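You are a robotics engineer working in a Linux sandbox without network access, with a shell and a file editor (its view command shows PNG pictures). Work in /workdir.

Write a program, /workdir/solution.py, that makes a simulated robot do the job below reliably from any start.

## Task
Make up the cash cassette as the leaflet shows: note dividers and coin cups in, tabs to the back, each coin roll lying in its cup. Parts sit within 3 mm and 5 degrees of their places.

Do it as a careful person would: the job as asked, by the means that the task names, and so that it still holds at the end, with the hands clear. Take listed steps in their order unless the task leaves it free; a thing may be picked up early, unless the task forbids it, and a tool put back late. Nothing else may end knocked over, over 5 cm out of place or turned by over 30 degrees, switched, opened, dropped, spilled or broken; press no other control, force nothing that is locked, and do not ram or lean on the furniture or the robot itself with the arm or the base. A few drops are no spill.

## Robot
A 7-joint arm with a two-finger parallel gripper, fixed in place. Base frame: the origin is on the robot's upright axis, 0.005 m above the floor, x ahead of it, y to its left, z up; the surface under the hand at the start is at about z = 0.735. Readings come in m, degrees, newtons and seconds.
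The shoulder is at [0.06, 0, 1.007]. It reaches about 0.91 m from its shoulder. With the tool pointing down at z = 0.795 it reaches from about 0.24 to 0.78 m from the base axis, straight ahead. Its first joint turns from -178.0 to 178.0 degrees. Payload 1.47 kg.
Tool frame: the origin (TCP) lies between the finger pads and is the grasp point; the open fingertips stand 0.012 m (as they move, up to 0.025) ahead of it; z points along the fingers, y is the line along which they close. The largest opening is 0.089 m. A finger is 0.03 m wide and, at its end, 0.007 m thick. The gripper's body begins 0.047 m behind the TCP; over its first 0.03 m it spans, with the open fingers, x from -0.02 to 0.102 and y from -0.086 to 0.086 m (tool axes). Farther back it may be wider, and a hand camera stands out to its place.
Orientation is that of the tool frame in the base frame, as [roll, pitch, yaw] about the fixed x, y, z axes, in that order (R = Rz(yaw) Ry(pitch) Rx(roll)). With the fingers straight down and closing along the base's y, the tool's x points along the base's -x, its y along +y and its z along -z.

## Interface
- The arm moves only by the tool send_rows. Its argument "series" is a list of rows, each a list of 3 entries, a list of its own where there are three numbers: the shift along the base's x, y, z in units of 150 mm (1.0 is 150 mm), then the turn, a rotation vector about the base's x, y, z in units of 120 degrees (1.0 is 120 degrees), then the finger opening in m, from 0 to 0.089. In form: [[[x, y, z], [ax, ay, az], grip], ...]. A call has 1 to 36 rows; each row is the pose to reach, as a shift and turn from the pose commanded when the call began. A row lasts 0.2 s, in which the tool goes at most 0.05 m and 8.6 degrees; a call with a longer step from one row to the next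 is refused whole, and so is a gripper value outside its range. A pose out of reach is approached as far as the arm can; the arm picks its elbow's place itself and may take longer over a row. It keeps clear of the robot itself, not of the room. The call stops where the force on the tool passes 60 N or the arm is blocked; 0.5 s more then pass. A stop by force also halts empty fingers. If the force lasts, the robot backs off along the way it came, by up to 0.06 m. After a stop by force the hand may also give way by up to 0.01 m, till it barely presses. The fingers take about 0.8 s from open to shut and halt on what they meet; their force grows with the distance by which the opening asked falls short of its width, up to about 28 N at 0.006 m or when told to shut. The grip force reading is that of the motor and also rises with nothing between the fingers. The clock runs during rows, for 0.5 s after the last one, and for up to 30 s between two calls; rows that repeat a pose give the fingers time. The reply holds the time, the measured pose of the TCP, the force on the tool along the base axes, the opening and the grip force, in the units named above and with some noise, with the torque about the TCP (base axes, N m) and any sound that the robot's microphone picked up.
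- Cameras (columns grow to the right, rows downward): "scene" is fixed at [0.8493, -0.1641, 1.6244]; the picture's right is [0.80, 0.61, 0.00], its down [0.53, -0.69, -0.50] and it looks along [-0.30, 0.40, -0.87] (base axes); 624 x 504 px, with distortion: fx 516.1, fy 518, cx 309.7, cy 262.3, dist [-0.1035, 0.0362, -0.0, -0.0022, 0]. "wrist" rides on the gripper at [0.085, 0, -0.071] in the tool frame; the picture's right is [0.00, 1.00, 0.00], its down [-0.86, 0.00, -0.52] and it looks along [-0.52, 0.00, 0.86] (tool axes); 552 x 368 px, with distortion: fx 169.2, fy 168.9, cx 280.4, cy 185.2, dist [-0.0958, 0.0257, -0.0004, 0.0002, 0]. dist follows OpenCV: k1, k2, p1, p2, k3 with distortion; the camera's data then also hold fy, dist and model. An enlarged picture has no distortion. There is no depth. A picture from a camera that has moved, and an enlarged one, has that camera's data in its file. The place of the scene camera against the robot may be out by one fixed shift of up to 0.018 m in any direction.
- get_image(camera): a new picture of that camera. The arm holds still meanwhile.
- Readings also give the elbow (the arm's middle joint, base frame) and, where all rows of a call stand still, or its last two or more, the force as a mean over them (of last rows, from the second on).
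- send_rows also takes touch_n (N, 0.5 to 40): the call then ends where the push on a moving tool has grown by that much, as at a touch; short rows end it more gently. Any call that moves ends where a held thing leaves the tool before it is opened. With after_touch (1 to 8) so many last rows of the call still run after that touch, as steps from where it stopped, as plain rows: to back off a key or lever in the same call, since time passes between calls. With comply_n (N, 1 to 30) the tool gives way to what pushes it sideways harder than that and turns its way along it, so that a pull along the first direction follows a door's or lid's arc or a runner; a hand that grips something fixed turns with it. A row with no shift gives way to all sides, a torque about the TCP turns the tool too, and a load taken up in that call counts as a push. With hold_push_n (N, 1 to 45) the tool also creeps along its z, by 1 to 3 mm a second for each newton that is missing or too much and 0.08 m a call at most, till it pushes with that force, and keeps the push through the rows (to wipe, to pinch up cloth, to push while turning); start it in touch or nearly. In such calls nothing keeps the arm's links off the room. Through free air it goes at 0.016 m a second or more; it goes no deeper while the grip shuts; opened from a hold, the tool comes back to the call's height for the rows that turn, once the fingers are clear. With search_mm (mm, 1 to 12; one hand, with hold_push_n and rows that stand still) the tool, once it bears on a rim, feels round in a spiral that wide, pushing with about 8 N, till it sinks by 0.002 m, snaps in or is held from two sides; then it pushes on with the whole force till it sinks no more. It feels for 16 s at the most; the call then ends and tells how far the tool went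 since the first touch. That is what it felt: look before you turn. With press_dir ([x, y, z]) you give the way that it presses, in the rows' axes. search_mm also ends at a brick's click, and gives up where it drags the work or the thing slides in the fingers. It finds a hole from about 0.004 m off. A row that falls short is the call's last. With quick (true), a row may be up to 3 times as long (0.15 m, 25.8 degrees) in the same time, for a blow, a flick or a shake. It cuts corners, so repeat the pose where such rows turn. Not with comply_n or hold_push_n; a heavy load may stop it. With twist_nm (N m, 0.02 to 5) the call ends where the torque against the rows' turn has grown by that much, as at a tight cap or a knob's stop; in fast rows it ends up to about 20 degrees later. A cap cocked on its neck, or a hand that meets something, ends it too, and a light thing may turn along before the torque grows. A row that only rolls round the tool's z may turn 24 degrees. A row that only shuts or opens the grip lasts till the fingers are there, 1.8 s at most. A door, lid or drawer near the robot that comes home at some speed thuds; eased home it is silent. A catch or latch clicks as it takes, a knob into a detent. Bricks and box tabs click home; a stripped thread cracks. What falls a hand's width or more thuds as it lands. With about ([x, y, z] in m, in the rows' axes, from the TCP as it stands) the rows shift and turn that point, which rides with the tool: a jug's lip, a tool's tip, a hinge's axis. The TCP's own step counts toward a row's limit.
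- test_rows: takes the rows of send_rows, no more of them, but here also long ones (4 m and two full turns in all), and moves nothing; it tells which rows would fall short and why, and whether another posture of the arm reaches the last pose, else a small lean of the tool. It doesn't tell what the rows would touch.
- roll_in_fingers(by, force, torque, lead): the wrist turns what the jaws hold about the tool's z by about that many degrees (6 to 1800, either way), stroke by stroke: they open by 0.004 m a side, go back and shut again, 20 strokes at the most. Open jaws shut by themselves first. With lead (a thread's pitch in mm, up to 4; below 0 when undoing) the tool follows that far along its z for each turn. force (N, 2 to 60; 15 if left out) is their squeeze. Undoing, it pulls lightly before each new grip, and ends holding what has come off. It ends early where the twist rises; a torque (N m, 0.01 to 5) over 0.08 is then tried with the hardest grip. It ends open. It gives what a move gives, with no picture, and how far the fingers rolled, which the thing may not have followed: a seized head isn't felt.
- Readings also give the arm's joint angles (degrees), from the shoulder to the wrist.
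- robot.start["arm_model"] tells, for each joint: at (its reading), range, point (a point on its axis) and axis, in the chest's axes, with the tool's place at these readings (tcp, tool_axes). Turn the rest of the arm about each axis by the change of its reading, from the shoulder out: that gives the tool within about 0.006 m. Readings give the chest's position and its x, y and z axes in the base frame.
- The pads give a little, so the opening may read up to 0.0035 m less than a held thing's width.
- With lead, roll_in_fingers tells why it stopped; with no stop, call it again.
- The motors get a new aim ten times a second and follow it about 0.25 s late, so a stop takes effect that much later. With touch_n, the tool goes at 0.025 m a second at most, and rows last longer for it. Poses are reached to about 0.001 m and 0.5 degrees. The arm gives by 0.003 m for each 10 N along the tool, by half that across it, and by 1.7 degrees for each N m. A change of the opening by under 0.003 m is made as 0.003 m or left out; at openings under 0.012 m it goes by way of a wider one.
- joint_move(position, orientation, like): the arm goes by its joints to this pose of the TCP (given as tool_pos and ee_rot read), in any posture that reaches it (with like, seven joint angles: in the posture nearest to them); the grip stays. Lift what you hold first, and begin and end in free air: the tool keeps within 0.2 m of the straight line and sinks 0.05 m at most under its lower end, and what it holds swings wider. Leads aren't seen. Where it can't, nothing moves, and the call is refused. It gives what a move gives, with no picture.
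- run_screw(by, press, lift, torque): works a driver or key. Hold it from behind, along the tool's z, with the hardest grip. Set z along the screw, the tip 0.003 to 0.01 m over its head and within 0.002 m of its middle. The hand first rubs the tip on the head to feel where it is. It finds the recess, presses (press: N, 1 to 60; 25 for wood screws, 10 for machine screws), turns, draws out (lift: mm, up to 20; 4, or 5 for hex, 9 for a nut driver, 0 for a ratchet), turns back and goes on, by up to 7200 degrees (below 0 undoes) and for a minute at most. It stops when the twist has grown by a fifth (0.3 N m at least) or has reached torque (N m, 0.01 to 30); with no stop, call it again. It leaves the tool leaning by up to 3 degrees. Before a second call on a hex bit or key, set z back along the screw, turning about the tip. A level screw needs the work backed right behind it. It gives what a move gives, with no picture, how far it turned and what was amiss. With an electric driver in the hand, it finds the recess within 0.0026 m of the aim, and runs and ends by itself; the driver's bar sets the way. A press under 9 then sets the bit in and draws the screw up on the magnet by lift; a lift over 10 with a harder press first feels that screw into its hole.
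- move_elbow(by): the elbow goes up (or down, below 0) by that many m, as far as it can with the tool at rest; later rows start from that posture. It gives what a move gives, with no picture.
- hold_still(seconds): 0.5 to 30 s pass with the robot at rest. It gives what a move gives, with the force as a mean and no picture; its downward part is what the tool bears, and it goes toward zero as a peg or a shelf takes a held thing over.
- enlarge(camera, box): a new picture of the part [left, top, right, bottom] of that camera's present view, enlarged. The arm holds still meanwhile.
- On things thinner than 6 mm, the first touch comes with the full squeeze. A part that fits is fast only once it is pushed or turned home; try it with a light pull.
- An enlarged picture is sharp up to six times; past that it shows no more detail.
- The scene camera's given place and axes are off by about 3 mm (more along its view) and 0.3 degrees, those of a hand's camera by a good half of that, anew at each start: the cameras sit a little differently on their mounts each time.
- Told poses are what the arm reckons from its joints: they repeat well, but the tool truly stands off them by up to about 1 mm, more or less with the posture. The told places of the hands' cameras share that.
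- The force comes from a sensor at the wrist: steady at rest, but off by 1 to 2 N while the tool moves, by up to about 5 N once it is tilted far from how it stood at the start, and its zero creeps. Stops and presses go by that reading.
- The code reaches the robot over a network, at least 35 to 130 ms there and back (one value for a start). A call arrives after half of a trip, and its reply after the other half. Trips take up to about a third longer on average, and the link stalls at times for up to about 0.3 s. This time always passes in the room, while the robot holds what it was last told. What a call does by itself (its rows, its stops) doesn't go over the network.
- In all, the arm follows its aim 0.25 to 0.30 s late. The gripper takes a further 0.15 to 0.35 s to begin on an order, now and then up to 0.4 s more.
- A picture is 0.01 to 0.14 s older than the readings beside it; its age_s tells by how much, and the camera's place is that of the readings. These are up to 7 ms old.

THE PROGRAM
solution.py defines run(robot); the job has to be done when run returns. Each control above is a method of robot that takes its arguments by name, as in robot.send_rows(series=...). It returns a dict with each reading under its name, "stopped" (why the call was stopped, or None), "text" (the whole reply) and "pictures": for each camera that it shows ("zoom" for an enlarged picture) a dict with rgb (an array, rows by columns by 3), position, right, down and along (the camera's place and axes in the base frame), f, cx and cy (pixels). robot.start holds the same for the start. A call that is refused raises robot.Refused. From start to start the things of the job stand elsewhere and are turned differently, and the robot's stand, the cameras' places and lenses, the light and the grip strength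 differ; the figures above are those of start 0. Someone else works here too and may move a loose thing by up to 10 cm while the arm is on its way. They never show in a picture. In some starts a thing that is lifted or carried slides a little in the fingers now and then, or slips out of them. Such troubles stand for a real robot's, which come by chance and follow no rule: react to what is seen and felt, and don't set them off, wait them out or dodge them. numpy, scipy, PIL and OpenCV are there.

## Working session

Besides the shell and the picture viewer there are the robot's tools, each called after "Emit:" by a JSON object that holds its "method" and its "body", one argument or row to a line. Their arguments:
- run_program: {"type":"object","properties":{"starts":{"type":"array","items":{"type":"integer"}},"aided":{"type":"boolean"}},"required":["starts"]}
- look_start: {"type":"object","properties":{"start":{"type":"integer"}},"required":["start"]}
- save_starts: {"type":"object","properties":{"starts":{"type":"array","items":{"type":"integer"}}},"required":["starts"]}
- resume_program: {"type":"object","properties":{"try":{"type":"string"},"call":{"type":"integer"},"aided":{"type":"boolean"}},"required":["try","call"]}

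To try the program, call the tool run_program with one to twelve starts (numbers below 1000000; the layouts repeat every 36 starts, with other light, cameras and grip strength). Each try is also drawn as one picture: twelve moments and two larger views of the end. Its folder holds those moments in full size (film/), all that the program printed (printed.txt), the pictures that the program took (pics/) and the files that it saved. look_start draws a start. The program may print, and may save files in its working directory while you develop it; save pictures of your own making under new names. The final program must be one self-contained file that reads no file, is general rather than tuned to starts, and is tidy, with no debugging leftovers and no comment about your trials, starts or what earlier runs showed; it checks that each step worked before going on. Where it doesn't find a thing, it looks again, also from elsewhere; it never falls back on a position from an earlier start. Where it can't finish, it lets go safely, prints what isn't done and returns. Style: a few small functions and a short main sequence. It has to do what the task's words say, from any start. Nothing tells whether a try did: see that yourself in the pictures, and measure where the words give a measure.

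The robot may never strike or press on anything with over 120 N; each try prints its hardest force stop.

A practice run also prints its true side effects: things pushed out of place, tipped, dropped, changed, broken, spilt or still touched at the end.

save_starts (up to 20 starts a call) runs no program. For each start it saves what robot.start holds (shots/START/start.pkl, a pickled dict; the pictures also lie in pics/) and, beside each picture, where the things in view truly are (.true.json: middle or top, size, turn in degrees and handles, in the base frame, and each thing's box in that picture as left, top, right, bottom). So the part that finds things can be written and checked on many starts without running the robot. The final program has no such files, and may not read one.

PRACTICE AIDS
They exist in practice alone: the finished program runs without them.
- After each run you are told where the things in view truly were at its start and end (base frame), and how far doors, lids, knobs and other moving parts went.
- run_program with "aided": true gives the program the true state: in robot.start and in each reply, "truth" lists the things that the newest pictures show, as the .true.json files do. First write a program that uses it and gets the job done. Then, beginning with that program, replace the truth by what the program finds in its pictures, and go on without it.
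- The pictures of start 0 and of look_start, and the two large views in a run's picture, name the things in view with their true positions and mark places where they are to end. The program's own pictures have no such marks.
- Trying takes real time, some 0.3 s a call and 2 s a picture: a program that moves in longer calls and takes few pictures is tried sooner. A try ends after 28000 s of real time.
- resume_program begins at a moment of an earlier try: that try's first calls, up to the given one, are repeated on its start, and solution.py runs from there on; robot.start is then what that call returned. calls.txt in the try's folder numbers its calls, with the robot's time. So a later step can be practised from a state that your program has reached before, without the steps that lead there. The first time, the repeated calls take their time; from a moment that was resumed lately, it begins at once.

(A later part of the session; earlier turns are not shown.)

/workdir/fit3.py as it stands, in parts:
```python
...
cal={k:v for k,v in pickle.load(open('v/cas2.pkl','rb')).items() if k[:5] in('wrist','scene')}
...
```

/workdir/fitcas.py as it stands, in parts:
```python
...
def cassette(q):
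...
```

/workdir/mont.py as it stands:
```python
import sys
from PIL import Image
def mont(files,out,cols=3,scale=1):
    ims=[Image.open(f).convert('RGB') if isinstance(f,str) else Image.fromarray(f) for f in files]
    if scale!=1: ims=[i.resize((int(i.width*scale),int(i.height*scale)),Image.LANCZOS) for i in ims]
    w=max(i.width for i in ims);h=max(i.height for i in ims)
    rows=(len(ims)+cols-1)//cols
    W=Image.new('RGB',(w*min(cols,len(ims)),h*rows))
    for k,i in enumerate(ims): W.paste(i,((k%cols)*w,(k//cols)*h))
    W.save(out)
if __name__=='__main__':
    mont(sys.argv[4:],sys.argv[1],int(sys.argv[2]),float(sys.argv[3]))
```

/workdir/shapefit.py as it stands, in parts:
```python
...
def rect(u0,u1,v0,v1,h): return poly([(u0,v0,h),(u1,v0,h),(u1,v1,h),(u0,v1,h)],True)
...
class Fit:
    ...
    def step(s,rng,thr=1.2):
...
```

Emit:
{"method": "run_program", "body": {
  "starts": [36,37,39,40,41,42,45,49,54,62,65,70],
  "aided": true
}}

```text
start 36: the program ran to its end; ended at 18 s after 18 calls; force stops 0; side effects: none; picture: runs/007_start36/film.png
truly, at the start (base frame, m): cash cassette middle [0.585, 0.375, 0.764], turned -45.0 degrees; two euro coin cup middle [0.427, 0.608, 0.759], turned -37.0 degrees; two euro coin roll middle [0.415, 0.252, 0.748], turned -34.0 degrees; one euro coin cup middle [0.684, 0.108, 0.759], turned -47.0 degrees; one euro coin roll middle [0.528, 0.136, 0.747], turned -56.0 degrees; fifty cent coin cup middle [0.866, 0.174, 0.759], turned -48.0 degrees; fifty cent coin roll middle [0.291, 0.386, 0.748], turned -42.0 degrees; twenty cent coin cup middle [0.242, 0.557, 0.759], turned -48.0 degrees; twenty cent coin roll middle [0.504, 0.211, 0.747], turned -46.0 degrees; ten cent coin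 cup middle [0.37, 0.651, 0.759], turned -43.0 degrees; ten cent coin roll middle [0.602, 0.119, 0.745], turned -43.0 degrees; five cent coin cup middle [0.257, 0.437, 0.759], turned -50.0 degrees; five cent coin roll middle [0.379, 0.329, 0.746], turned -37.0 degrees; two cent coin cup middle [0.787, 0.211, 0.759], turned -42.0 degrees; two cent coin roll middle [0.463, 0.227, 0.745], turned -43.0 degrees; one cent coin cup middle [0.738, 0.037, 0.759], turned -44.0 degrees
truly, at the end (base frame, m): cash cassette middle [0.585, 0.375, 0.764], turned -45.0 degrees; two euro coin cup middle [0.427, 0.608, 0.759], turned -37.0 degrees; two euro coin roll middle [0.415, 0.252, 0.748], turned -34.0 degrees; one euro coin cup middle [0.684, 0.108, 0.759], turned -47.0 degrees; one euro coin roll middle [0.528, 0.136, 0.747], turned -56.0 degrees; fifty cent coin cup middle [0.866, 0.174, 0.759], turned -48.0 degrees; fifty cent coin roll middle [0.291, 0.386, 0.748], turned -42.0 degrees; twenty cent coin cup middle [0.242, 0.557, 0.759], turned -48.0 degrees; twenty cent coin roll middle [0.504, 0.211, 0.747], turned -46.0 degrees; ten cent coin cup middle [0.37, 0.651, 0.759], turned -43.0 degrees; ten cent coin roll middle [0.602, 0.119, 0.745], turned -43.0 degrees; five cent coin cup middle [0.257, 0.437, 0.759], turned -50.0 degrees; five cent coin roll middle [0.379, 0.329, 0.746], turned -37.0 degrees; two cent coin cup middle [0.787, 0.211, 0.759], turned -42.0 degrees; two cent coin roll middle [0.463, 0.227, 0.745], turned -43.0 degrees; one cent coin cup middle [0.738, 0.037, 0.759], turned -44.0 degrees

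start 37: the program ran to its end; ended at 25 s after 18 calls; force stops 0; side effects: none; picture: runs/007_start37/film.png
truly, at the start (base frame, m): cash cassette middle [0.591, 0.381, 0.771], turned -41.0 degrees; two euro coin cup middle [0.404, 0.581, 0.767], turned -42.0 degrees; two euro coin roll middle [0.4, 0.24, 0.756], turned -36.0 degrees; one euro coin cup middle [0.703, 0.113, 0.767], turned -45.0 degrees; one euro coin roll middle [0.546, 0.123, 0.754], turned -24.0 degrees; fifty cent coin cup middle [0.851, 0.159, 0.767], turned -43.0 degrees; fifty cent coin roll middle [0.312, 0.363, 0.755], turned -42.0 degrees; twenty cent coin cup middle [0.194, 0.513, 0.767], turned -47.0 degrees; twenty cent coin roll middle [0.52, 0.208, 0.754], turned -40.0 degrees; ten cent coin cup middle [0.293, 0.629, 0.767], turned -55.0 degrees; ten cent coin roll middle [0.615, 0.119, 0.753], turned -48.0 degrees; five cent coin cup middle [0.299, 0.485, 0.767], turned -56.0 degrees; five cent coin roll middle [0.368, 0.304, 0.753], turned -46.0 degrees; two cent coin cup middle [0.816, 0.225, 0.767], turned -37.0 degrees; two cent coin roll middle [0.469, 0.228, 0.752], turned -49.0 degrees; one cent coin cup middle [0.718, 0.019, 0.767], turned -52.0 degrees
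truly, at the end (base frame, m): cash cassette middle [0.591, 0.381, 0.771], turned -41.0 degrees; two euro coin cup middle [0.404, 0.581, 0.767], turned -42.0 degrees; two euro coin roll middle [0.4, 0.24, 0.756], turned -36.0 degrees; one euro coin cup middle [0.703, 0.113, 0.767], turned -45.0 degrees; one euro coin roll middle [0.546, 0.123, 0.754], turned -24.0 degrees; fifty cent coin roll middle [0.312, 0.363, 0.755], turned -42.0 degrees; twenty cent coin cup middle [0.194, 0.513, 0.767], turned -47.0 degrees; twenty cent coin roll middle [0.52, 0.208, 0.754], turned -40.0 degrees; ten cent coin cup middle [0.293, 0.629, 0.767], turned -55.0 degrees; ten cent coin roll middle [0.615, 0.119, 0.753], turned -48.0 degrees; five cent coin cup middle [0.299, 0.485, 0.767], turned -56.0 degrees; five cent coin roll middle [0.368, 0.304, 0.753], turned -46.0 degrees; two cent coin cup middle [0.816, 0.225, 0.767], turned -37.0 degrees; two cent coin roll middle [0.469, 0.228, 0.752], turned -49.0 degrees; one cent coin cup middle [0.718, 0.019, 0.767], turned -52.0 degrees; one cent coin roll middle [0.336, 0.327, 0.751], turned -45.0 degrees

start 39: the program ran to its end; ended at 24 s after 18 calls; force stops 0; side effects: none; picture: runs/007_start39/film.png
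truly, at the start (base frame, m): cash cassette middle [0.576, 0.336, 0.775], turned -47.0 degrees; two euro coin cup middle [0.436, 0.584, 0.771], turned -42.0 degrees; two euro coin roll middle [0.414, 0.237, 0.759], turned -44.0 degrees; one euro coin cup middle [0.64, 0.019, 0.771], turned -53.0 degrees; one euro coin roll middle [0.538, 0.079, 0.758], turned -47.0 degrees; fifty cent coin cup middle [0.864, 0.107, 0.771], turned -60.0 degrees; fifty cent coin roll middle [0.298, 0.352, 0.758], turned -62.0 degrees; twenty cent coin cup middle [0.199, 0.509, 0.771], turned -55.0 degrees; twenty cent coin roll middle [0.497, 0.147, 0.757], turned -65.0 degrees; ten cent coin cup middle [0.367, 0.646, 0.771], turned -60.0 degrees; ten cent coin roll middle [0.579, 0.061, 0.756], turned -43.0 degrees; five cent coin cup middle [0.303, 0.484, 0.771], turned -30.0 degrees; five cent coin roll middle [0.368, 0.267, 0.757], turned -36.0 degrees; two cent coin cup middle [0.777, 0.151, 0.771], turned -44.0 degrees; two cent coin roll middle [0.436, 0.193, 0.755], turned -55.0 degrees; one cent coin cup middle [0.753, -0.001, 0.771], turned -56.0 degrees
truly, at the end (base frame, m): cash cassette middle [0.576, 0.336, 0.775], turned -47.0 degrees; two euro coin cup middle [0.436, 0.584, 0.771], turned -42.0 degrees; two euro coin roll middle [0.414, 0.237, 0.759], turned -44.0 degrees; one euro coin cup middle [0.64, 0.019, 0.771], turned -53.0 degrees; one euro coin roll middle [0.538, 0.079, 0.758], turned -47.0 degrees; fifty cent coin cup middle [0.864, 0.107, 0.771], turned -60.0 degrees; fifty cent coin roll middle [0.298, 0.352, 0.758], turned -62.0 degrees; twenty cent coin cup middle [0.199, 0.509, 0.771], turned -55.0 degrees; twenty cent coin roll middle [0.497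, 0.147, 0.757], turned -65.0 degrees; ten cent coin cup middle [0.367, 0.646, 0.771], turned -60.0 degrees; ten cent coin roll middle [0.579, 0.061, 0.756], turned -43.0 degrees; five cent coin cup middle [0.303, 0.484, 0.771], turned -30.0 degrees; five cent coin roll middle [0.368, 0.267, 0.757], turned -36.0 degrees; two cent coin cup middle [0.777, 0.151, 0.771], turned -44.0 degrees; two cent coin roll middle [0.436, 0.193, 0.755], turned -55.0 degrees; one cent coin cup middle [0.753, -0.001, 0.771], turned -56.0 degrees

start 40: the program ran to its end; ended at 24 s after 18 calls; force stops 0; side effects: none; picture: runs/007_start40/film.png
truly, at the start (base frame, m): cash cassette middle [0.602, 0.313, 0.759], turned -41.0 degrees; two euro coin cup middle [0.477, 0.556, 0.756], turned -42.0 degrees; two euro coin roll middle [0.434, 0.215, 0.745], turned -50.0 degrees; one euro coin cup middle [0.624, -0.034, 0.756], turned -59.0 degrees; one euro coin roll middle [0.538, 0.059, 0.744], turned -41.0 degrees; fifty cent coin cup middle [0.892, 0.198, 0.756], turned -79.0 degrees; fifty cent coin roll middle [0.314, 0.325, 0.745], turned -53.0 degrees; twenty cent coin cup middle [0.226, 0.488, 0.756], turned -60.0 degrees; twenty cent coin roll middle [0.503, 0.094, 0.744], turned -50.0 degrees; ten cent coin cup middle [0.339, 0.576, 0.756], turned -29.0 degrees; ten cent coin roll middle [0.572, 0.023, 0.742], turned -57.0 degrees; five cent coin cup middle [0.325, 0.43, 0.756], turned -37.0 degrees; five cent coin roll middle [0.396, 0.259, 0.743], turned -57.0 degrees; two cent coin cup middle [0.812, 0.09, 0.756], turned -62.0 degrees; two cent coin roll middle [0.447, 0.165, 0.742], turned -59.0 degrees; one cent coin cup middle [0.737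, -0.036, 0.756], turned -56.0 degrees
truly, at the end (base frame, m): cash cassette middle [0.602, 0.313, 0.759], turned -41.0 degrees; two euro coin cup middle [0.477, 0.556, 0.756], turned -42.0 degrees; two euro coin roll middle [0.434, 0.215, 0.745], turned -50.0 degrees; one euro coin cup middle [0.624, -0.034, 0.756], turned -59.0 degrees; one euro coin roll middle [0.538, 0.059, 0.744], turned -41.0 degrees; fifty cent coin cup middle [0.892, 0.198, 0.756], turned -79.0 degrees; fifty cent coin roll middle [0.314, 0.325, 0.745], turned -53.0 degrees; twenty cent coin cup middle [0.226, 0.488, 0.756], turned -60.0 degrees; twenty cent coin roll middle [0.503, 0.094, 0.744], turned -50.0 degrees; ten cent coin cup middle [0.339, 0.576, 0.756], turned -29.0 degrees; ten cent coin roll middle [0.572, 0.023, 0.742], turned -57.0 degrees; five cent coin cup middle [0.325, 0.43, 0.756], turned -37.0 degrees; five cent coin roll middle [0.396, 0.259, 0.743], turned -57.0 degrees; two cent coin cup middle [0.812, 0.09, 0.756], turned -62.0 degrees; two cent coin roll middle [0.447, 0.165, 0.742], turned -59.0 degrees; one cent coin cup middle [0.737, -0.036, 0.756], turned -56.0 degrees

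start 41: the program ran to its end; ended at 25 s after 18 calls; force stops 0; side effects: none; picture: runs/007_start41/film.png
truly, at the start (base frame, m): cash cassette middle [0.612, 0.371, 0.764], turned -48.0 degrees; two euro coin cup middle [0.453, 0.574, 0.76], turned -37.0 degrees; two euro coin roll middle [0.409, 0.208, 0.75], turned -53.0 degrees; one euro coin cup middle [0.707, 0.071, 0.76], turned -34.0 degrees; one euro coin roll middle [0.613, 0.144, 0.749], turned -63.0 degrees; fifty cent coin cup middle [0.853, 0.111, 0.76], turned -56.0 degrees; fifty cent coin roll middle [0.353, 0.38, 0.749], turned -41.0 degrees; twenty cent coin cup middle [0.233, 0.49, 0.76], turned -71.0 degrees; twenty cent coin roll middle [0.549, 0.168, 0.748], turned -49.0 degrees; ten cent coin cup middle [0.352, 0.607, 0.76], turned -59.0 degrees; ten cent coin roll middle [0.591, 0.023, 0.747], turned -16.0 degrees; five cent coin cup middle [0.33, 0.44, 0.76], turned -55.0 degrees; five cent coin roll middle [0.468, 0.273, 0.748], turned -59.0 degrees; two cent coin cup middle [0.797, 0.184, 0.76], turned -23.0 degrees; two cent coin roll middle [0.533, 0.238, 0.747], turned -50.0 degrees; one cent coin cup middle [0.761, -0.004, 0.76], turned -45.0 degrees
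truly, at the end (base frame, m): cash cassette middle [0.612, 0.371, 0.764], turned -48.0 degrees; two euro coin cup middle [0.453, 0.574, 0.76], turned -37.0 degrees; two euro coin roll middle [0.409, 0.208, 0.75], turned -53.0 degrees; one euro coin cup middle [0.707, 0.071, 0.76], turned -34.0 degrees; one euro coin roll middle [0.613, 0.144, 0.749], turned -63.0 degrees; fifty cent coin cup middle [0.853, 0.111, 0.76], turned -56.0 degrees; fifty cent coin roll middle [0.353, 0.38, 0.749], turned -41.0 degrees; twenty cent coin cup middle [0.233, 0.49, 0.76], turned -71.0 degrees; twenty cent coin roll middle [0.549, 0.168, 0.748], turned -49.0 degrees; ten cent coin cup middle [0.352, 0.607, 0.76], turned -59.0 degrees; ten cent coin roll middle [0.591, 0.023, 0.747], turned -16.0 degrees; five cent coin cup middle [0.33, 0.44, 0.76], turned -55.0 degrees; five cent coin roll middle [0.468, 0.273, 0.748], turned -59.0 degrees; two cent coin cup middle [0.797, 0.184, 0.76], turned -23.0 degrees; two cent coin roll middle [0.533, 0.238, 0.747], turned -50.0 degrees; one cent coin cup middle [0.761, -0.004, 0.76], turned -45.0 degrees

start 42: the program ran to its end; ended at 26 s after 18 calls; force stops 0; side effects: none; picture: runs/007_start42/film.png
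truly, at the start (base frame, m): cash cassette middle [0.589, 0.358, 0.771], turned -42.0 degrees; two euro coin cup middle [0.412, 0.546, 0.767], turned -46.0 degrees; two euro coin roll middle [0.407, 0.223, 0.757], turned -52.0 degrees; one euro coin cup middle [0.694, 0.05, 0.767], turned -47.0 degrees; one euro coin roll middle [0.524, 0.061, 0.756], turned -37.0 degrees; fifty cent coin cup middle [0.845, 0.064, 0.767], turned -44.0 degrees; fifty cent coin roll middle [0.298, 0.333, 0.756], turned -58.0 degrees; twenty cent coin cup middle [0.277, 0.551, 0.767], turned -56.0 degrees; twenty cent coin roll middle [0.515, 0.139, 0.755], turned -66.0 degrees; ten cent coin cup middle [0.491, 0.684, 0.767], turned -56.0 degrees; ten cent coin roll middle [0.584, 0.045, 0.754], turned -33.0 degrees; five cent coin cup middle [0.269, 0.41, 0.767], turned -60.0 degrees; five cent coin roll middle [0.383, 0.274, 0.755], turned -59.0 degrees; two cent coin cup middle [0.796, 0.162, 0.767], turned -46.0 degrees; two cent coin roll middle [0.476, 0.18, 0.754], turned -35.0 degrees; one cent coin cup middle [0.741, -0.001, 0.767], turned -57.0 degrees
truly, at the end (base frame, m): cash cassette middle [0.589, 0.358, 0.771], turned -42.0 degrees; two euro coin cup middle [0.412, 0.546, 0.767], turned -46.0 degrees; two euro coin roll middle [0.407, 0.223, 0.757], turned -52.0 degrees; one euro coin cup middle [0.694, 0.05, 0.767], turned -47.0 degrees; one euro coin roll middle [0.524, 0.061, 0.756], turned -37.0 degrees; fifty cent coin cup middle [0.845, 0.064, 0.767], turned -44.0 degrees; fifty cent coin roll middle [0.298, 0.333, 0.756], turned -58.0 degrees; twenty cent coin cup middle [0.277, 0.551, 0.767], turned -56.0 degrees; twenty cent coin roll middle [0.515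, 0.139, 0.755], turned -66.0 degrees; ten cent coin cup middle [0.491, 0.684, 0.767], turned -56.0 degrees; ten cent coin roll middle [0.584, 0.045, 0.754], turned -33.0 degrees; five cent coin cup middle [0.269, 0.41, 0.767], turned -60.0 degrees; five cent coin roll middle [0.383, 0.274, 0.755], turned -59.0 degrees; two cent coin cup middle [0.796, 0.162, 0.767], turned -46.0 degrees; two cent coin roll middle [0.476, 0.18, 0.754], turned -35.0 degrees; one cent coin cup middle [0.741, -0.001, 0.767], turned -57.0 degrees

start 45: the program ran to its end; ended at 28 s after 18 calls; force stops 0; side effects: none; picture: runs/007_start45/film.png
truly, at the start (base frame, m): cash cassette middle [0.553, 0.389, 0.777], turned -43.0 degrees; two euro coin cup middle [0.376, 0.6, 0.773], turned -38.0 degrees; two euro coin roll middle [0.415, 0.288, 0.761], turned -60.0 degrees; one euro coin cup middle [0.625, 0.071, 0.773], turned -35.0 degrees; one euro coin roll middle [0.508, 0.146, 0.76], turned -42.0 degrees; fifty cent coin cup middle [0.862, 0.215, 0.773], turned -43.0 degrees; fifty cent coin roll middle [0.275, 0.402, 0.76], turned -41.0 degrees; twenty cent coin cup middle [0.187, 0.553, 0.773], turned -46.0 degrees; twenty cent coin roll middle [0.474, 0.193, 0.759], turned -49.0 degrees; ten cent coin cup middle [0.316, 0.705, 0.773], turned -26.0 degrees; ten cent coin roll middle [0.579, 0.113, 0.758], turned -39.0 degrees; five cent coin cup middle [0.224, 0.468, 0.773], turned -61.0 degrees; five cent coin roll middle [0.363, 0.335, 0.759], turned -38.0 degrees; two cent coin cup middle [0.772, 0.216, 0.773], turned -41.0 degrees; two cent coin roll middle [0.433, 0.228, 0.757], turned -46.0 degrees; one cent coin cup middle [0.728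, 0.057, 0.773], turned -55.0 degrees
truly, at the end (base frame, m): cash cassette middle [0.553, 0.389, 0.777], turned -43.0 degrees; two euro coin cup middle [0.376, 0.6, 0.773], turned -38.0 degrees; two euro coin roll middle [0.415, 0.288, 0.761], turned -60.0 degrees; one euro coin cup middle [0.625, 0.071, 0.773], turned -35.0 degrees; one euro coin roll middle [0.508, 0.146, 0.76], turned -42.0 degrees; fifty cent coin cup middle [0.862, 0.215, 0.773], turned -43.0 degrees; fifty cent coin roll middle [0.275, 0.402, 0.76], turned -41.0 degrees; twenty cent coin cup middle [0.187, 0.553, 0.773], turned -46.0 degrees; twenty cent coin roll middle [0.474, 0.193, 0.759], turned -49.0 degrees; ten cent coin cup middle [0.316, 0.705, 0.773], turned -26.0 degrees; ten cent coin roll middle [0.579, 0.113, 0.758], turned -39.0 degrees; five cent coin cup middle [0.224, 0.468, 0.773], turned -61.0 degrees; five cent coin roll middle [0.363, 0.335, 0.759], turned -38.0 degrees; two cent coin cup middle [0.772, 0.216, 0.773], turned -41.0 degrees; two cent coin roll middle [0.433, 0.228, 0.757], turned -46.0 degrees; one cent coin cup middle [0.728, 0.057, 0.773], turned -55.0 degrees

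start 49: the program ran to its end; ended at 26 s after 18 calls; force stops 0; side effects: none; picture: runs/007_start49/film.png
truly, at the start (base frame, m): cash cassette middle [0.643, 0.211, 0.762], turned -63.0 degrees; two euro coin cup middle [0.523, 0.463, 0.758], turned -73.0 degrees; two euro coin roll middle [0.485, 0.176, 0.748], turned -47.0 degrees; one euro coin cup middle [0.612, -0.123, 0.758], turned -62.0 degrees; one euro coin roll middle [0.587, 0.003, 0.747], turned -57.0 degrees; fifty cent coin cup middle [0.819, -0.095, 0.758], turned -51.0 degrees; fifty cent coin roll middle [0.369, 0.3, 0.747], turned -54.0 degrees; twenty cent coin cup middle [0.278, 0.439, 0.758], turned -64.0 degrees; twenty cent coin roll middle [0.516, 0.038, 0.746], turned -72.0 degrees; ten cent coin cup middle [0.53, 0.551, 0.758], turned -58.0 degrees; ten cent coin roll middle [0.543, -0.071, 0.745], turned -55.0 degrees; five cent coin cup middle [0.326, 0.362, 0.758], turned -32.0 degrees; five cent coin roll middle [0.412, 0.189, 0.746], turned -57.0 degrees; two cent coin cup middle [0.795, -0.012, 0.758], turned -34.0 degrees; two cent coin roll middle [0.447, 0.074, 0.745], turned -57.0 degrees; one cent coin cup middle [0.672, -0.191, 0.758], turned -55.0 degrees
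truly, at the end (base frame, m): cash cassette middle [0.643, 0.211, 0.762], turned -63.0 degrees; two euro coin cup middle [0.523, 0.463, 0.758], turned -73.0 degrees; two euro coin roll middle [0.485, 0.176, 0.748], turned -47.0 degrees; one euro coin cup middle [0.612, -0.123, 0.758], turned -62.0 degrees; one euro coin roll middle [0.587, 0.003, 0.747], turned -57.0 degrees; fifty cent coin cup middle [0.819, -0.095, 0.758], turned -51.0 degrees; fifty cent coin roll middle [0.369, 0.3, 0.747], turned -54.0 degrees; twenty cent coin cup middle [0.278, 0.439, 0.758], turned -64.0 degrees; twenty cent coin roll middle [0.516, 0.038, 0.746], turned -72.0 degrees; ten cent coin cup middle [0.53, 0.551, 0.758], turned -58.0 degrees; ten cent coin roll middle [0.543, -0.071, 0.745], turned -55.0 degrees; five cent coin cup middle [0.326, 0.362, 0.758], turned -32.0 degrees; five cent coin roll middle [0.412, 0.189, 0.746], turned -57.0 degrees; two cent coin cup middle [0.795, -0.012, 0.758], turned -34.0 degrees; two cent coin roll middle [0.447, 0.074, 0.745], turned -57.0 degrees; one cent coin cup middle [0.672, -0.191, 0.758], turned -55.0 degrees

start 54: the program ran to its end; ended at 24 s after 18 calls; force stops 0; side effects: none; picture: runs/007_start54/film.png
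truly, at the start (base frame, m): cash cassette middle [0.479, 0.479, 0.758], turned -29.0 degrees; two euro coin cup middle [0.301, 0.661, 0.754], turned -26.0 degrees; two euro coin roll middle [0.376, 0.331, 0.744], turned -8.0 degrees; one euro coin cup middle [0.65, 0.171, 0.754], turned -36.0 degrees; one euro coin roll middle [0.493, 0.183, 0.743], turned -39.0 degrees; fifty cent coin cup middle [0.855, 0.322, 0.754], turned -39.0 degrees; fifty cent coin roll middle [0.215, 0.423, 0.743], turned -36.0 degrees; twenty cent coin cup middle [0.121, 0.548, 0.754], turned -15.0 degrees; twenty cent coin roll middle [0.475, 0.241, 0.742], turned -38.0 degrees; ten cent coin cup middle [0.215, 0.739, 0.754], turned -48.0 degrees; ten cent coin roll middle [0.605, 0.244, 0.741], turned -40.0 degrees; five cent coin cup middle [0.22, 0.552, 0.754], turned -34.0 degrees; five cent coin roll middle [0.311, 0.341, 0.742], turned -41.0 degrees; two cent coin cup middle [0.743, 0.35, 0.754], turned -35.0 degrees; two cent coin roll middle [0.409, 0.254, 0.741], turned -25.0 degrees; one cent coin cup middle [0.729, 0.169, 0.754], turned -33.0 degrees
truly, at the end (base frame, m): cash cassette middle [0.479, 0.479, 0.758], turned -29.0 degrees; two euro coin cup middle [0.301, 0.661, 0.754], turned -26.0 degrees; two euro coin roll middle [0.376, 0.331, 0.744], turned -8.0 degrees; one euro coin roll middle [0.493, 0.183, 0.743], turned -39.0 degrees; fifty cent coin cup middle [0.855, 0.322, 0.754], turned -39.0 degrees; fifty cent coin roll middle [0.215, 0.423, 0.743], turned -36.0 degrees; twenty cent coin cup middle [0.121, 0.548, 0.754], turned -15.0 degrees; twenty cent coin roll middle [0.475, 0.241, 0.742], turned -38.0 degrees; ten cent coin cup middle [0.215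, 0.739, 0.754], turned -48.0 degrees; ten cent coin roll middle [0.605, 0.244, 0.741], turned -40.0 degrees; five cent coin cup middle [0.22, 0.552, 0.754], turned -34.0 degrees; five cent coin roll middle [0.311, 0.341, 0.742], turned -41.0 degrees; two cent coin cup middle [0.743, 0.35, 0.754], turned -35.0 degrees; two cent coin roll middle [0.409, 0.254, 0.741], turned -25.0 degrees; one cent coin cup middle [0.729, 0.169, 0.754], turned -33.0 degrees; one cent coin roll middle [0.263, 0.356, 0.74], turned -31.0 degrees

start 62: the program ran to its end; ended at 27 s after 18 calls; force stops 0; side effects: none; picture: runs/007_start62/film.png
truly, at the start (base frame, m): cash cassette middle [0.644, 0.216, 0.776], turned -55.0 degrees; two euro coin cup middle [0.57, 0.489, 0.772], turned -74.0 degrees; two euro coin roll middle [0.484, 0.161, 0.761], turned -81.0 degrees; one euro coin cup middle [0.674, -0.087, 0.772], turned -53.0 degrees; one euro coin roll middle [0.582, 0.008, 0.76], turned -58.0 degrees; fifty cent coin cup middle [0.854, -0.069, 0.772], turned -53.0 degrees; fifty cent coin roll middle [0.381, 0.31, 0.76], turned -62.0 degrees; twenty cent coin cup middle [0.319, 0.481, 0.772], turned -33.0 degrees; twenty cent coin roll middle [0.527, 0.035, 0.759], turned -57.0 degrees; ten cent coin cup middle [0.515, 0.579, 0.772], turned -47.0 degrees; ten cent coin roll middle [0.591, -0.043, 0.758], turned -71.0 degrees; five cent coin cup middle [0.437, 0.444, 0.772], turned -52.0 degrees; five cent coin roll middle [0.416, 0.205, 0.759], turned -61.0 degrees; two cent coin cup middle [0.824, 0.004, 0.772], turned -61.0 degrees; two cent coin roll middle [0.5, 0.11, 0.758], turned -54.0 degrees; one cent coin cup middle [0.726,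 -0.14, 0.772], turned -52.0 degrees
truly, at the end (base frame, m): cash cassette middle [0.644, 0.216, 0.776], turned -55.0 degrees; two euro coin cup middle [0.57, 0.489, 0.772], turned -74.0 degrees; two euro coin roll middle [0.484, 0.161, 0.761], turned -81.0 degrees; one euro coin cup middle [0.674, -0.087, 0.772], turned -53.0 degrees; one euro coin roll middle [0.582, 0.008, 0.76], turned -58.0 degrees; fifty cent coin cup middle [0.854, -0.069, 0.772], turned -53.0 degrees; fifty cent coin roll middle [0.381, 0.31, 0.76], turned -62.0 degrees; twenty cent coin cup middle [0.319, 0.481, 0.772], turned -33.0 degrees; twenty cent coin roll middle [0.527, 0.035, 0.759], turned -57.0 degrees; ten cent coin cup middle [0.515, 0.579, 0.772], turned -47.0 degrees; ten cent coin roll middle [0.591, -0.043, 0.758], turned -71.0 degrees; five cent coin cup middle [0.437, 0.444, 0.772], turned -52.0 degrees; five cent coin roll middle [0.416, 0.205, 0.759], turned -61.0 degrees; two cent coin cup middle [0.824, 0.004, 0.772], turned -61.0 degrees; two cent coin roll middle [0.5, 0.11, 0.758], turned -54.0 degrees; one cent coin cup middle [0.726, -0.14, 0.772], turned -52.0 degrees

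start 65: the program ran to its end; ended at 26 s after 18 calls; force stops 0; side effects: none; picture: runs/007_start65/film.png
truly, at the start (base frame, m): cash cassette middle [0.483, 0.488, 0.765], turned -32.0 degrees; two euro coin cup middle [0.256, 0.648, 0.76], turned -32.0 degrees; two euro coin roll middle [0.363, 0.333, 0.749], turned -20.0 degrees; one euro coin cup middle [0.649, 0.244, 0.76], turned -33.0 degrees; one euro coin roll middle [0.521, 0.275, 0.748], turned -19.0 degrees; fifty cent coin cup middle [0.798, 0.336, 0.76], turned -36.0 degrees; fifty cent coin roll middle [0.212, 0.404, 0.748], turned -30.0 degrees; twenty cent coin cup middle [0.093, 0.519, 0.76], turned -25.0 degrees; twenty cent coin roll middle [0.463, 0.295, 0.747], turned -28.0 degrees; ten cent coin cup middle [0.181, 0.725, 0.76], turned -37.0 degrees; ten cent coin roll middle [0.543, 0.212, 0.746], turned -30.0 degrees; five cent coin cup middle [0.17, 0.46, 0.76], turned -25.0 degrees; five cent coin roll middle [0.3, 0.37, 0.747], turned -25.0 degrees; two cent coin cup middle [0.742, 0.392, 0.76], turned -39.0 degrees; two cent coin roll middle [0.418, 0.312, 0.745], turned -35.0 degrees; one cent coin cup middle [0.706, 0.17, 0.76], turned -28.0 degrees
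truly, at the end (base frame, m): cash cassette middle [0.483, 0.488, 0.765], turned -32.0 degrees; two euro coin cup middle [0.256, 0.648, 0.76], turned -32.0 degrees; two euro coin roll middle [0.363, 0.333, 0.749], turned -20.0 degrees; one euro coin cup middle [0.649, 0.244, 0.76], turned -33.0 degrees; one euro coin roll middle [0.521, 0.275, 0.748], turned -19.0 degrees; fifty cent coin cup middle [0.798, 0.336, 0.76], turned -36.0 degrees; fifty cent coin roll middle [0.212, 0.404, 0.748], turned -30.0 degrees; twenty cent coin cup middle [0.093, 0.519, 0.76], turned -25.0 degrees; twenty cent coin roll middle [0.463, 0.295, 0.747], turned -28.0 degrees; ten cent coin cup middle [0.181, 0.725, 0.76], turned -37.0 degrees; ten cent coin roll middle [0.543, 0.212, 0.746], turned -30.0 degrees; five cent coin cup middle [0.17, 0.46, 0.76], turned -25.0 degrees; five cent coin roll middle [0.3, 0.37, 0.747], turned -25.0 degrees; two cent coin cup middle [0.742, 0.392, 0.76], turned -39.0 degrees; two cent coin roll middle [0.418, 0.312, 0.745], turned -35.0 degrees; one cent coin cup middle [0.706, 0.17, 0.76], turned -28.0 degrees

start 70: the program ran to its end; ended at 17 s after 18 calls; force stops 0; side effects: none; picture: runs/007_start70/film.png
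truly, at the start (base frame, m): cash cassette middle [0.597, 0.251, 0.771], turned -52.0 degrees; two euro coin cup middle [0.464, 0.465, 0.767], turned -53.0 degrees; two euro coin roll middle [0.401, 0.146, 0.757], turned -75.0 degrees; one euro coin cup middle [0.665, -0.037, 0.767], turned -47.0 degrees; one euro coin roll middle [0.523, 0.008, 0.756], turned -65.0 degrees; fifty cent coin cup middle [0.835, -0.024, 0.767], turned -64.0 degrees; fifty cent coin roll middle [0.324, 0.298, 0.756], turned -69.0 degrees; twenty cent coin cup middle [0.259, 0.473, 0.767], turned -74.0 degrees; twenty cent coin roll middle [0.518, 0.069, 0.755], turned -45.0 degrees; ten cent coin cup middle [0.381, 0.568, 0.767], turned -62.0 degrees; ten cent coin roll middle [0.551, -0.035, 0.754], turned -39.0 degrees; five cent coin cup middle [0.339, 0.42, 0.767], turned -73.0 degrees; five cent coin roll middle [0.38, 0.191, 0.755], turned -56.0 degrees; two cent coin cup middle [0.776, 0.023, 0.767], turned -59.0 degrees; two cent coin roll middle [0.489, 0.111, 0.754], turned -51.0 degrees; one cent coin cup middle [0.702, -0.101, 0.767], turned -63.0 degrees
truly, at the end (base frame, m): cash cassette middle [0.597, 0.251, 0.771], turned -52.0 degrees; two euro coin cup middle [0.464, 0.465, 0.767], turned -53.0 degrees; two euro coin roll middle [0.401, 0.146, 0.757], turned -75.0 degrees; one euro coin cup middle [0.665, -0.037, 0.767], turned -47.0 degrees; one euro coin roll middle [0.523, 0.008, 0.756], turned -65.0 degrees; fifty cent coin cup middle [0.835, -0.024, 0.767], turned -64.0 degrees; fifty cent coin roll middle [0.324, 0.298, 0.756], turned -69.0 degrees; twenty cent coin cup middle [0.259, 0.473, 0.767], turned -74.0 degrees; twenty cent coin roll middle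 [0.518, 0.069, 0.755], turned -45.0 degrees; ten cent coin cup middle [0.381, 0.568, 0.767], turned -62.0 degrees; ten cent coin roll middle [0.551, -0.035, 0.754], turned -39.0 degrees; five cent coin cup middle [0.339, 0.42, 0.767], turned -73.0 degrees; five cent coin roll middle [0.38, 0.191, 0.755], turned -56.0 degrees; two cent coin cup middle [0.776, 0.023, 0.767], turned -59.0 degrees; two cent coin roll middle [0.489, 0.111, 0.754], turned -51.0 degrees; one cent coin cup middle [0.702, -0.101, 0.767], turned -63.0 degrees
```

```bash
cd /workdir; ls runs; grep -v '^$' runs/*_start36/printed.txt | cut -c1-200; python3 - <<'EOF'
import pickle,glob
from mont import mont
Ls=[pickle.load(open(f,'rb')) for f in sorted(glob.glob('runs/*/log.pkl'))[3:]]
mont([L[3]['rgb'] for L in Ls[:9]]+[Ls[9][k]['rgb'] for k in(1,2,5)],'v/a.png',3)
EOF
```

```text
003_start7
004_start7
005_start7
006_start7
007_start36
007_start37
007_start39
007_start40
007_start41
007_start42
007_start45
007_start49
007_start54
007_start62
007_start65
007_start70
go [0.4179 0.2079 1.0504] err [  22.4 -162.4  -23.5] [-21.02  -8.24  74.72] None [-129.2, -99.8, 36.8, 118.8, 82.7, 154.6, 175.4] [0.1, 0.3, -0.1] 0.0887 2.2 []
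clock: 3.2
tool_pos: [0.4403, 0.0455, 1.0268]
ee_rot: [169.7, -12.7, 124.6]
contact_force: [-0.1, 0.3, 0.2]
ft_torque: [-0.06, 0.0, 0.0]
gripper_width: 0.0887
gripper_force: 0.0
joint angles: [-129.3, -99.5, 37.1, 118.7, 82.7, 154.8, 175.2]
elbow: [0.2719, 0.2091, 1.0001]
out of reach, approached as far as the arm can: row 1
chest position: [-0.0001, 0.0001, 1.0069]
chest axes: [[1.0, 0.0, 0.0], [0.0, 1.0, 0.0], [0.0, 0.0, 1.0]]
go [0.2058 0.42   1.0504] err [ 214.3 -354.8  -23.2] [-20.73  -8.63  74.46] None [-125.7, -100.9, 35.2, 122.0, 79.8, 155.8, 175.4] [-0.2, 0.2, 0.0] 0.0887 4.5 []
go [ 0.6442 -0.0184  1.0504] err [-189.9   48.5  -23.8] [-20.61  -8.54  74.5 ] None [-133.3, -99.6, 37.2, 116.5, 86.0, 155.5, 175.5] [-0.1, 0.5, 0.0] 0.0887 5.6 []
go [0.524  0.1726 0.8304] err [ -69.8 -142.1  196.2] [-20.73  -8.63  74.46] None [-133.2, -99.7, 37.1, 116.6, 86.0, 155.5, 175.5] [-0.2, 0.3, 0.2] 0.0396 7.3 []
go [0.524  0.314  0.8804] err [ -69.8 -283.5  146.2] [-20.73  -8.63  74.46] None [-133.2, -99.7, 37.1, 116.6, 86.0, 155.5, 175.5] [-0.2, 0.4, 0.2] 0.0887 9.2 []
go [0.5648 0.2538 0.9003] err [ -70.  -283.4  146.7] [-11.17  -0.76  76.99] None [-129.3, -98.6, 39.3, 104.5, 73.5, 131.2, 88.0] [0.2, -0.3, 0.2] 0.0887 12.4 []
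go [0.4638 0.2538 0.9003] err [ -69.7 -282.8  146.3] [-1.06 11.32 76.87] None [-141.5, -102.0, 31.2, 107.6, 58.0, 153.5, 150.2] [0.2, 0.1, 0.0] 0.0887 15.6 []
go [0.4638 0.3548 0.9003] err [ -70.  -360.7  146.7] [ 11.     8.82 145.71] None [-137.3, -99.0, 33.8, 108.5, 58.6, 154.7, 175.3] [0.1, 0.1, 0.1] 0.0887 17.4 []
```

View /workdir/v/a.png

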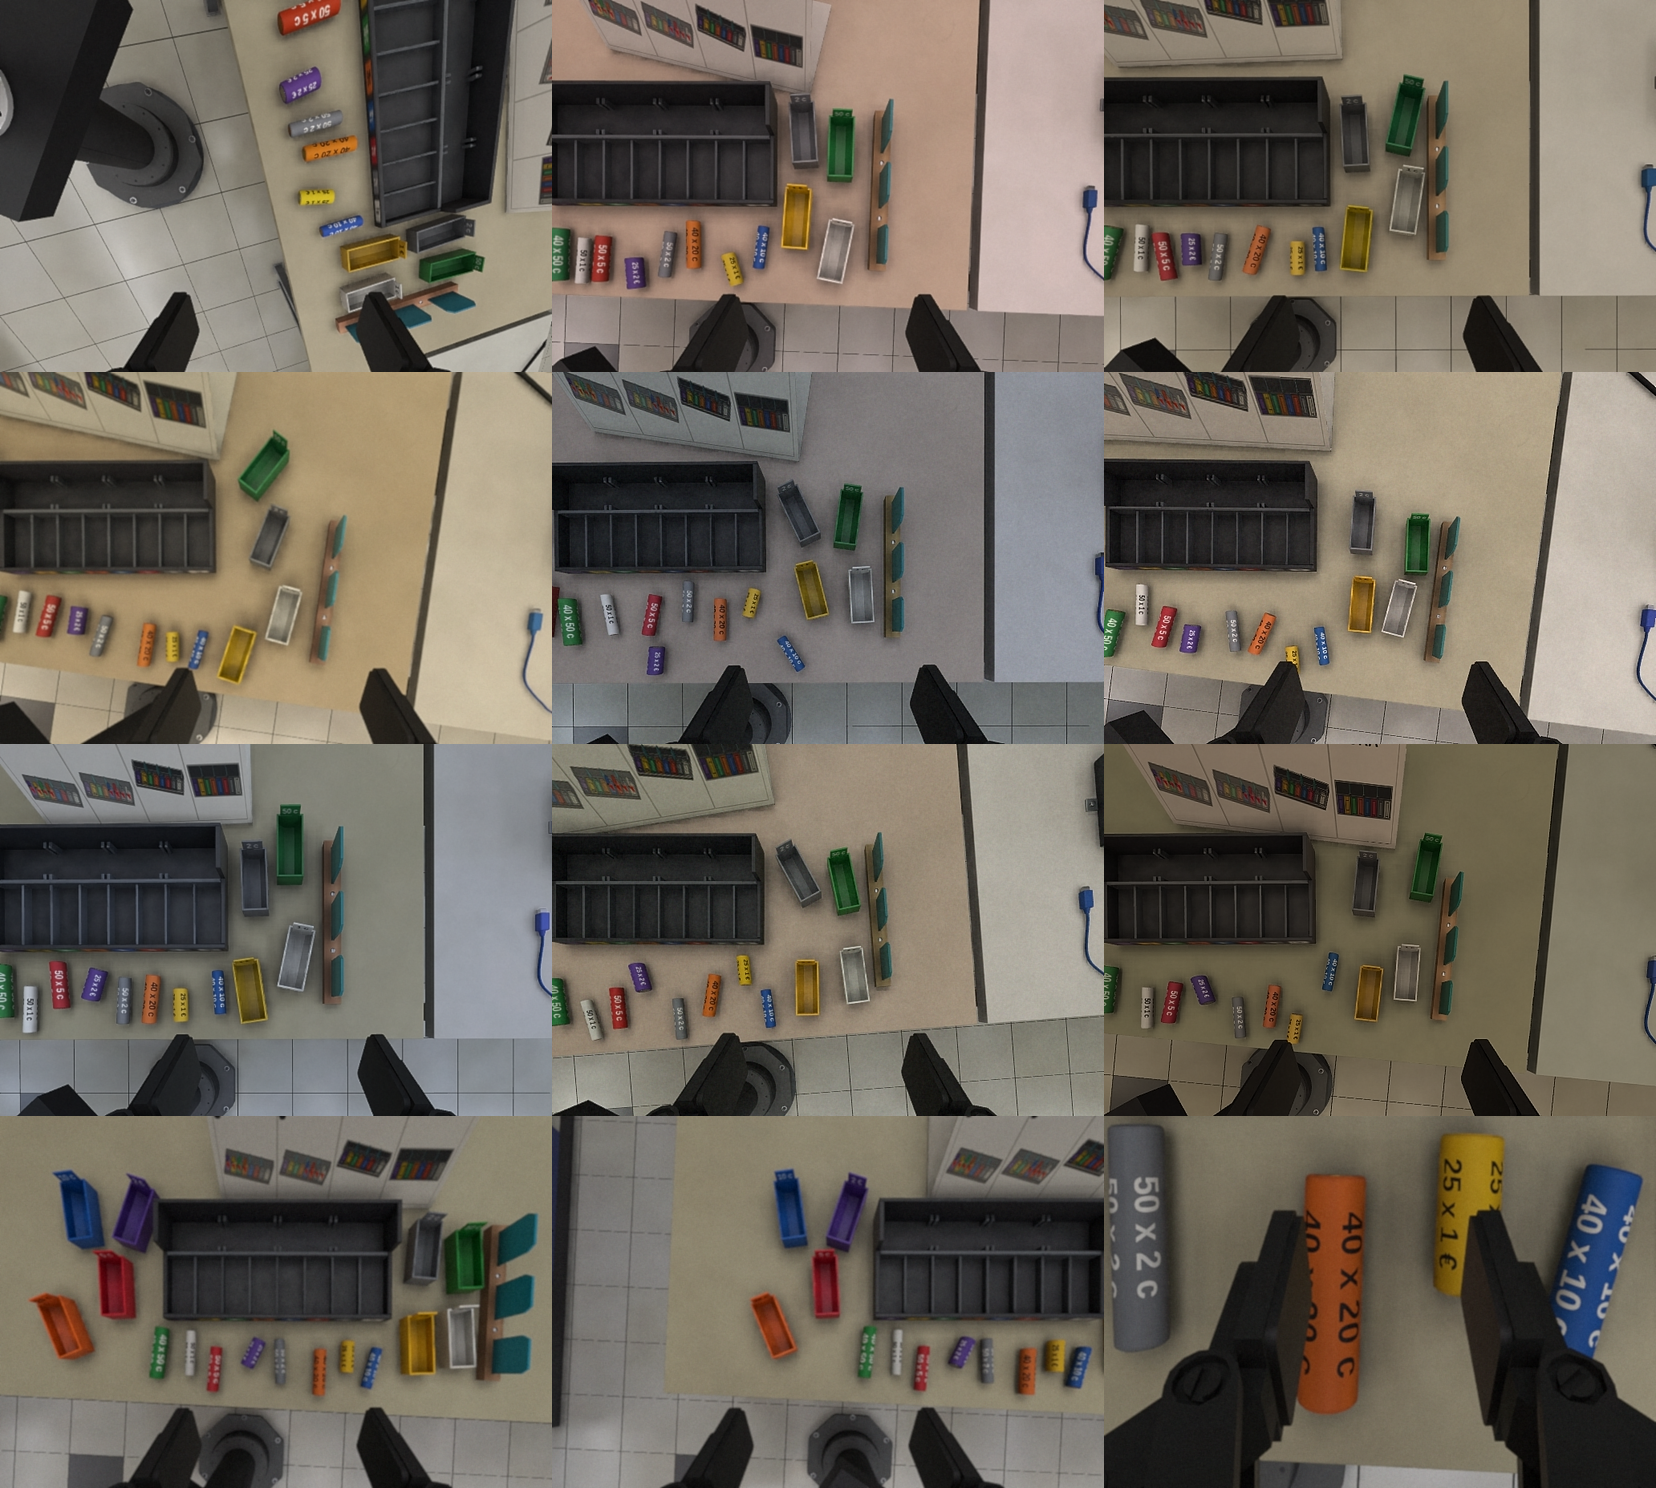

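```bash
cd /workdir
grep -h "joint angles\|^go" runs/007_start39/printed.txt | cut -c1-170 | head -4
cat > fit4.py <<'EOF'
from fitcas import *
from fit3 import cup,sh as cupsh
def cas2(q):
    E,B=cassette(q);fl=q['fl']
    E+=rect(-202,202,25,91,fl)
    for k in range(8): E+=rect(-202+51*k,-155+51*k,-89,19,fl)
    return E,B
sh=dict(V=97,w=8,wb=6,wf=8,H=54.6,h=24.5,hf=24,fl=6,vs=25,m0=19,m1=25,hm=24.5,hr=18.5,P=51,r=2,G=102,g0=2.35,g1=7.4,gl=10,gh=24)
out={}
for f in sorted(glob.glob('runs/007*/log.pkl')):
    L=pickle.load(open(f,'rb'));T={t['name']:t for t in L[0]['truth']};c=T['cash cassette']
    if abs(L[0]['along'][2])<.99: continue
    pics=[L[k] for k in(1,2,3,6,7,8)]
    par=dict(x=c['centre'][0]*1e3,y=c['centre'][1]*1e3,z=c['foot_top_z'][0]*1e3,yaw=c['yaw'],s=c['size'][0]/.42,**sh)
    n={f'n{i}_{k}':.4 for i in range(len(pics)) for k in range(3)}
    F=Fit(pics,cas2,par,dict(x=.4,y=.4,z=.3,yaw=.5,s=.002,**n),step=7)
    for r in(3,2.5,2):F.step(r)
    F.sig.update({k:1 for k in('V','H','h','hf','hm','hr','gh','m0','m1','wf','P')})
    for r in(2,2,1.5):F.step(r)
    print(f[5:16],round(par['s'],4),' '.join(f'{k}={F.par[k]:.2f}' for k in('V','H','h','hf','hm','hr','gh','m0','m1','wf','P')),round(F.par['s'],4),np.round([F.par[f'wrist{k}'] for k in range(6)],2),flush=True)
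    out[f]=F.par
pickle.dump(out,open('v/cal.pkl','wb'))
EOF
python3 fit4.py
```

```text
go [0.4032 0.1748 1.0604] err [ 0.1 -0.2 -0.2] [ 0.26  0.1  -0.15] None [29.6, -41.1, -6.1, 148.1, 8.4, 43.6, -23.3] [0.7, 0.4, -0.3] 0.0889 4.2 []
joint angles: [29.7, -41.3, -6.1, 148.2, 8.3, 43.6, -23.4]
go [0.1986 0.3943 1.0604] err [ 0.  -0.1  0.3] [ 0.14 -0.15 -0.1 ] None [33.8, -40.4, 36.7, 141.1, 13.5, 44.6, 19.2] [0.7, 0.1, -0.2] 0.0889 7.3 []
go [ 0.6214 -0.0592  1.0604] err [ 0.4 -0.2  0. ] [ 0.13 -0.01 -0.05] None [31.4, 4.9, -48.3, 105.2, 35.5, 59.5, -74.4] [0.5, 0.4, -0.5] 0.0889 11.3 []
007_start37 1.0429 V=96.97 H=55.09 h=24.39 hf=23.91 hm=24.52 hr=18.10 gh=23.98 m0=19.04 m1=24.90 wf=6.97 P=51.01 1.0419 [ 1.56  1.09 -0.1   0.02  0.04 -0.05]
007_start39 1.0595 V=96.78 H=54.42 h=25.22 hf=21.99 hm=24.54 hr=18.61 gh=23.74 m0=18.65 m1=24.43 wf=7.26 P=50.98 1.0643 [ 0.01 -1.08  0.19  0.12  0.05  0.01]
007_start40 0.9476 V=96.80 H=54.96 h=24.32 hf=24.51 hm=24.36 hr=18.37 gh=23.86 m0=18.88 m1=24.94 wf=6.90 P=51.00 0.9452 [-2.18  0.51  0.19  0.01 -0.15  0.2 ]
007_start41 0.9286 V=96.97 H=55.07 h=24.57 hf=23.54 hm=24.47 hr=18.45 gh=24.00 m0=19.08 m1=24.73 wf=6.99 P=50.98 0.9267 [-1.07  1.39 -0.44  0.03 -0.   -0.25]
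007_start42 0.9238 V=96.78 H=55.00 h=24.89 hf=23.84 hm=25.37 hr=18.87 gh=24.26 m0=18.71 m1=24.26 wf=7.15 P=50.99 0.9222 [-1.76 -0.26 -0.98  0.17 -0.22 -0.16]
007_start45 1.0667 V=96.59 H=55.24 h=24.54 hf=25.60 hm=24.50 hr=18.26 gh=23.98 m0=19.20 m1=25.06 wf=6.98 P=50.99 1.0654 [ 0.03  0.04 -0.62  0.03  0.05  0.31]
007_start49 0.9357 V=96.48 H=54.51 h=23.37 hf=22.48 hm=24.60 hr=16.24 gh=23.29 m0=18.92 m1=24.29 wf=7.55 P=50.95 0.9411 [ 1.31  0.41  0.54 -0.13  0.08 -0.17]
007_start54 0.9238 V=97.01 H=55.35 h=24.75 hf=22.91 hm=23.68 hr=18.87 gh=23.53 m0=19.58 m1=25.07 wf=7.42 P=50.91 0.9223 [ 0.57  1.77  0.89 -0.08 -0.04 -0.1 ]
007_start62 1.019 V=96.76 H=54.98 h=24.22 hf=24.48 hm=24.64 hr=18.31 gh=23.99 m0=18.89 m1=24.88 wf=7.06 P=50.99 1.0183 [ 0.55  0.64 -1.96  0.13  0.09  0.25]
007_start65 1.0476 V=96.97 H=55.80 h=25.14 hf=22.41 hm=25.01 hr=19.20 gh=23.51 m0=18.56 m1=24.43 wf=7.37 P=50.92 1.0494 [1.87 0.21 0.39 0.06 0.16 0.02]
```

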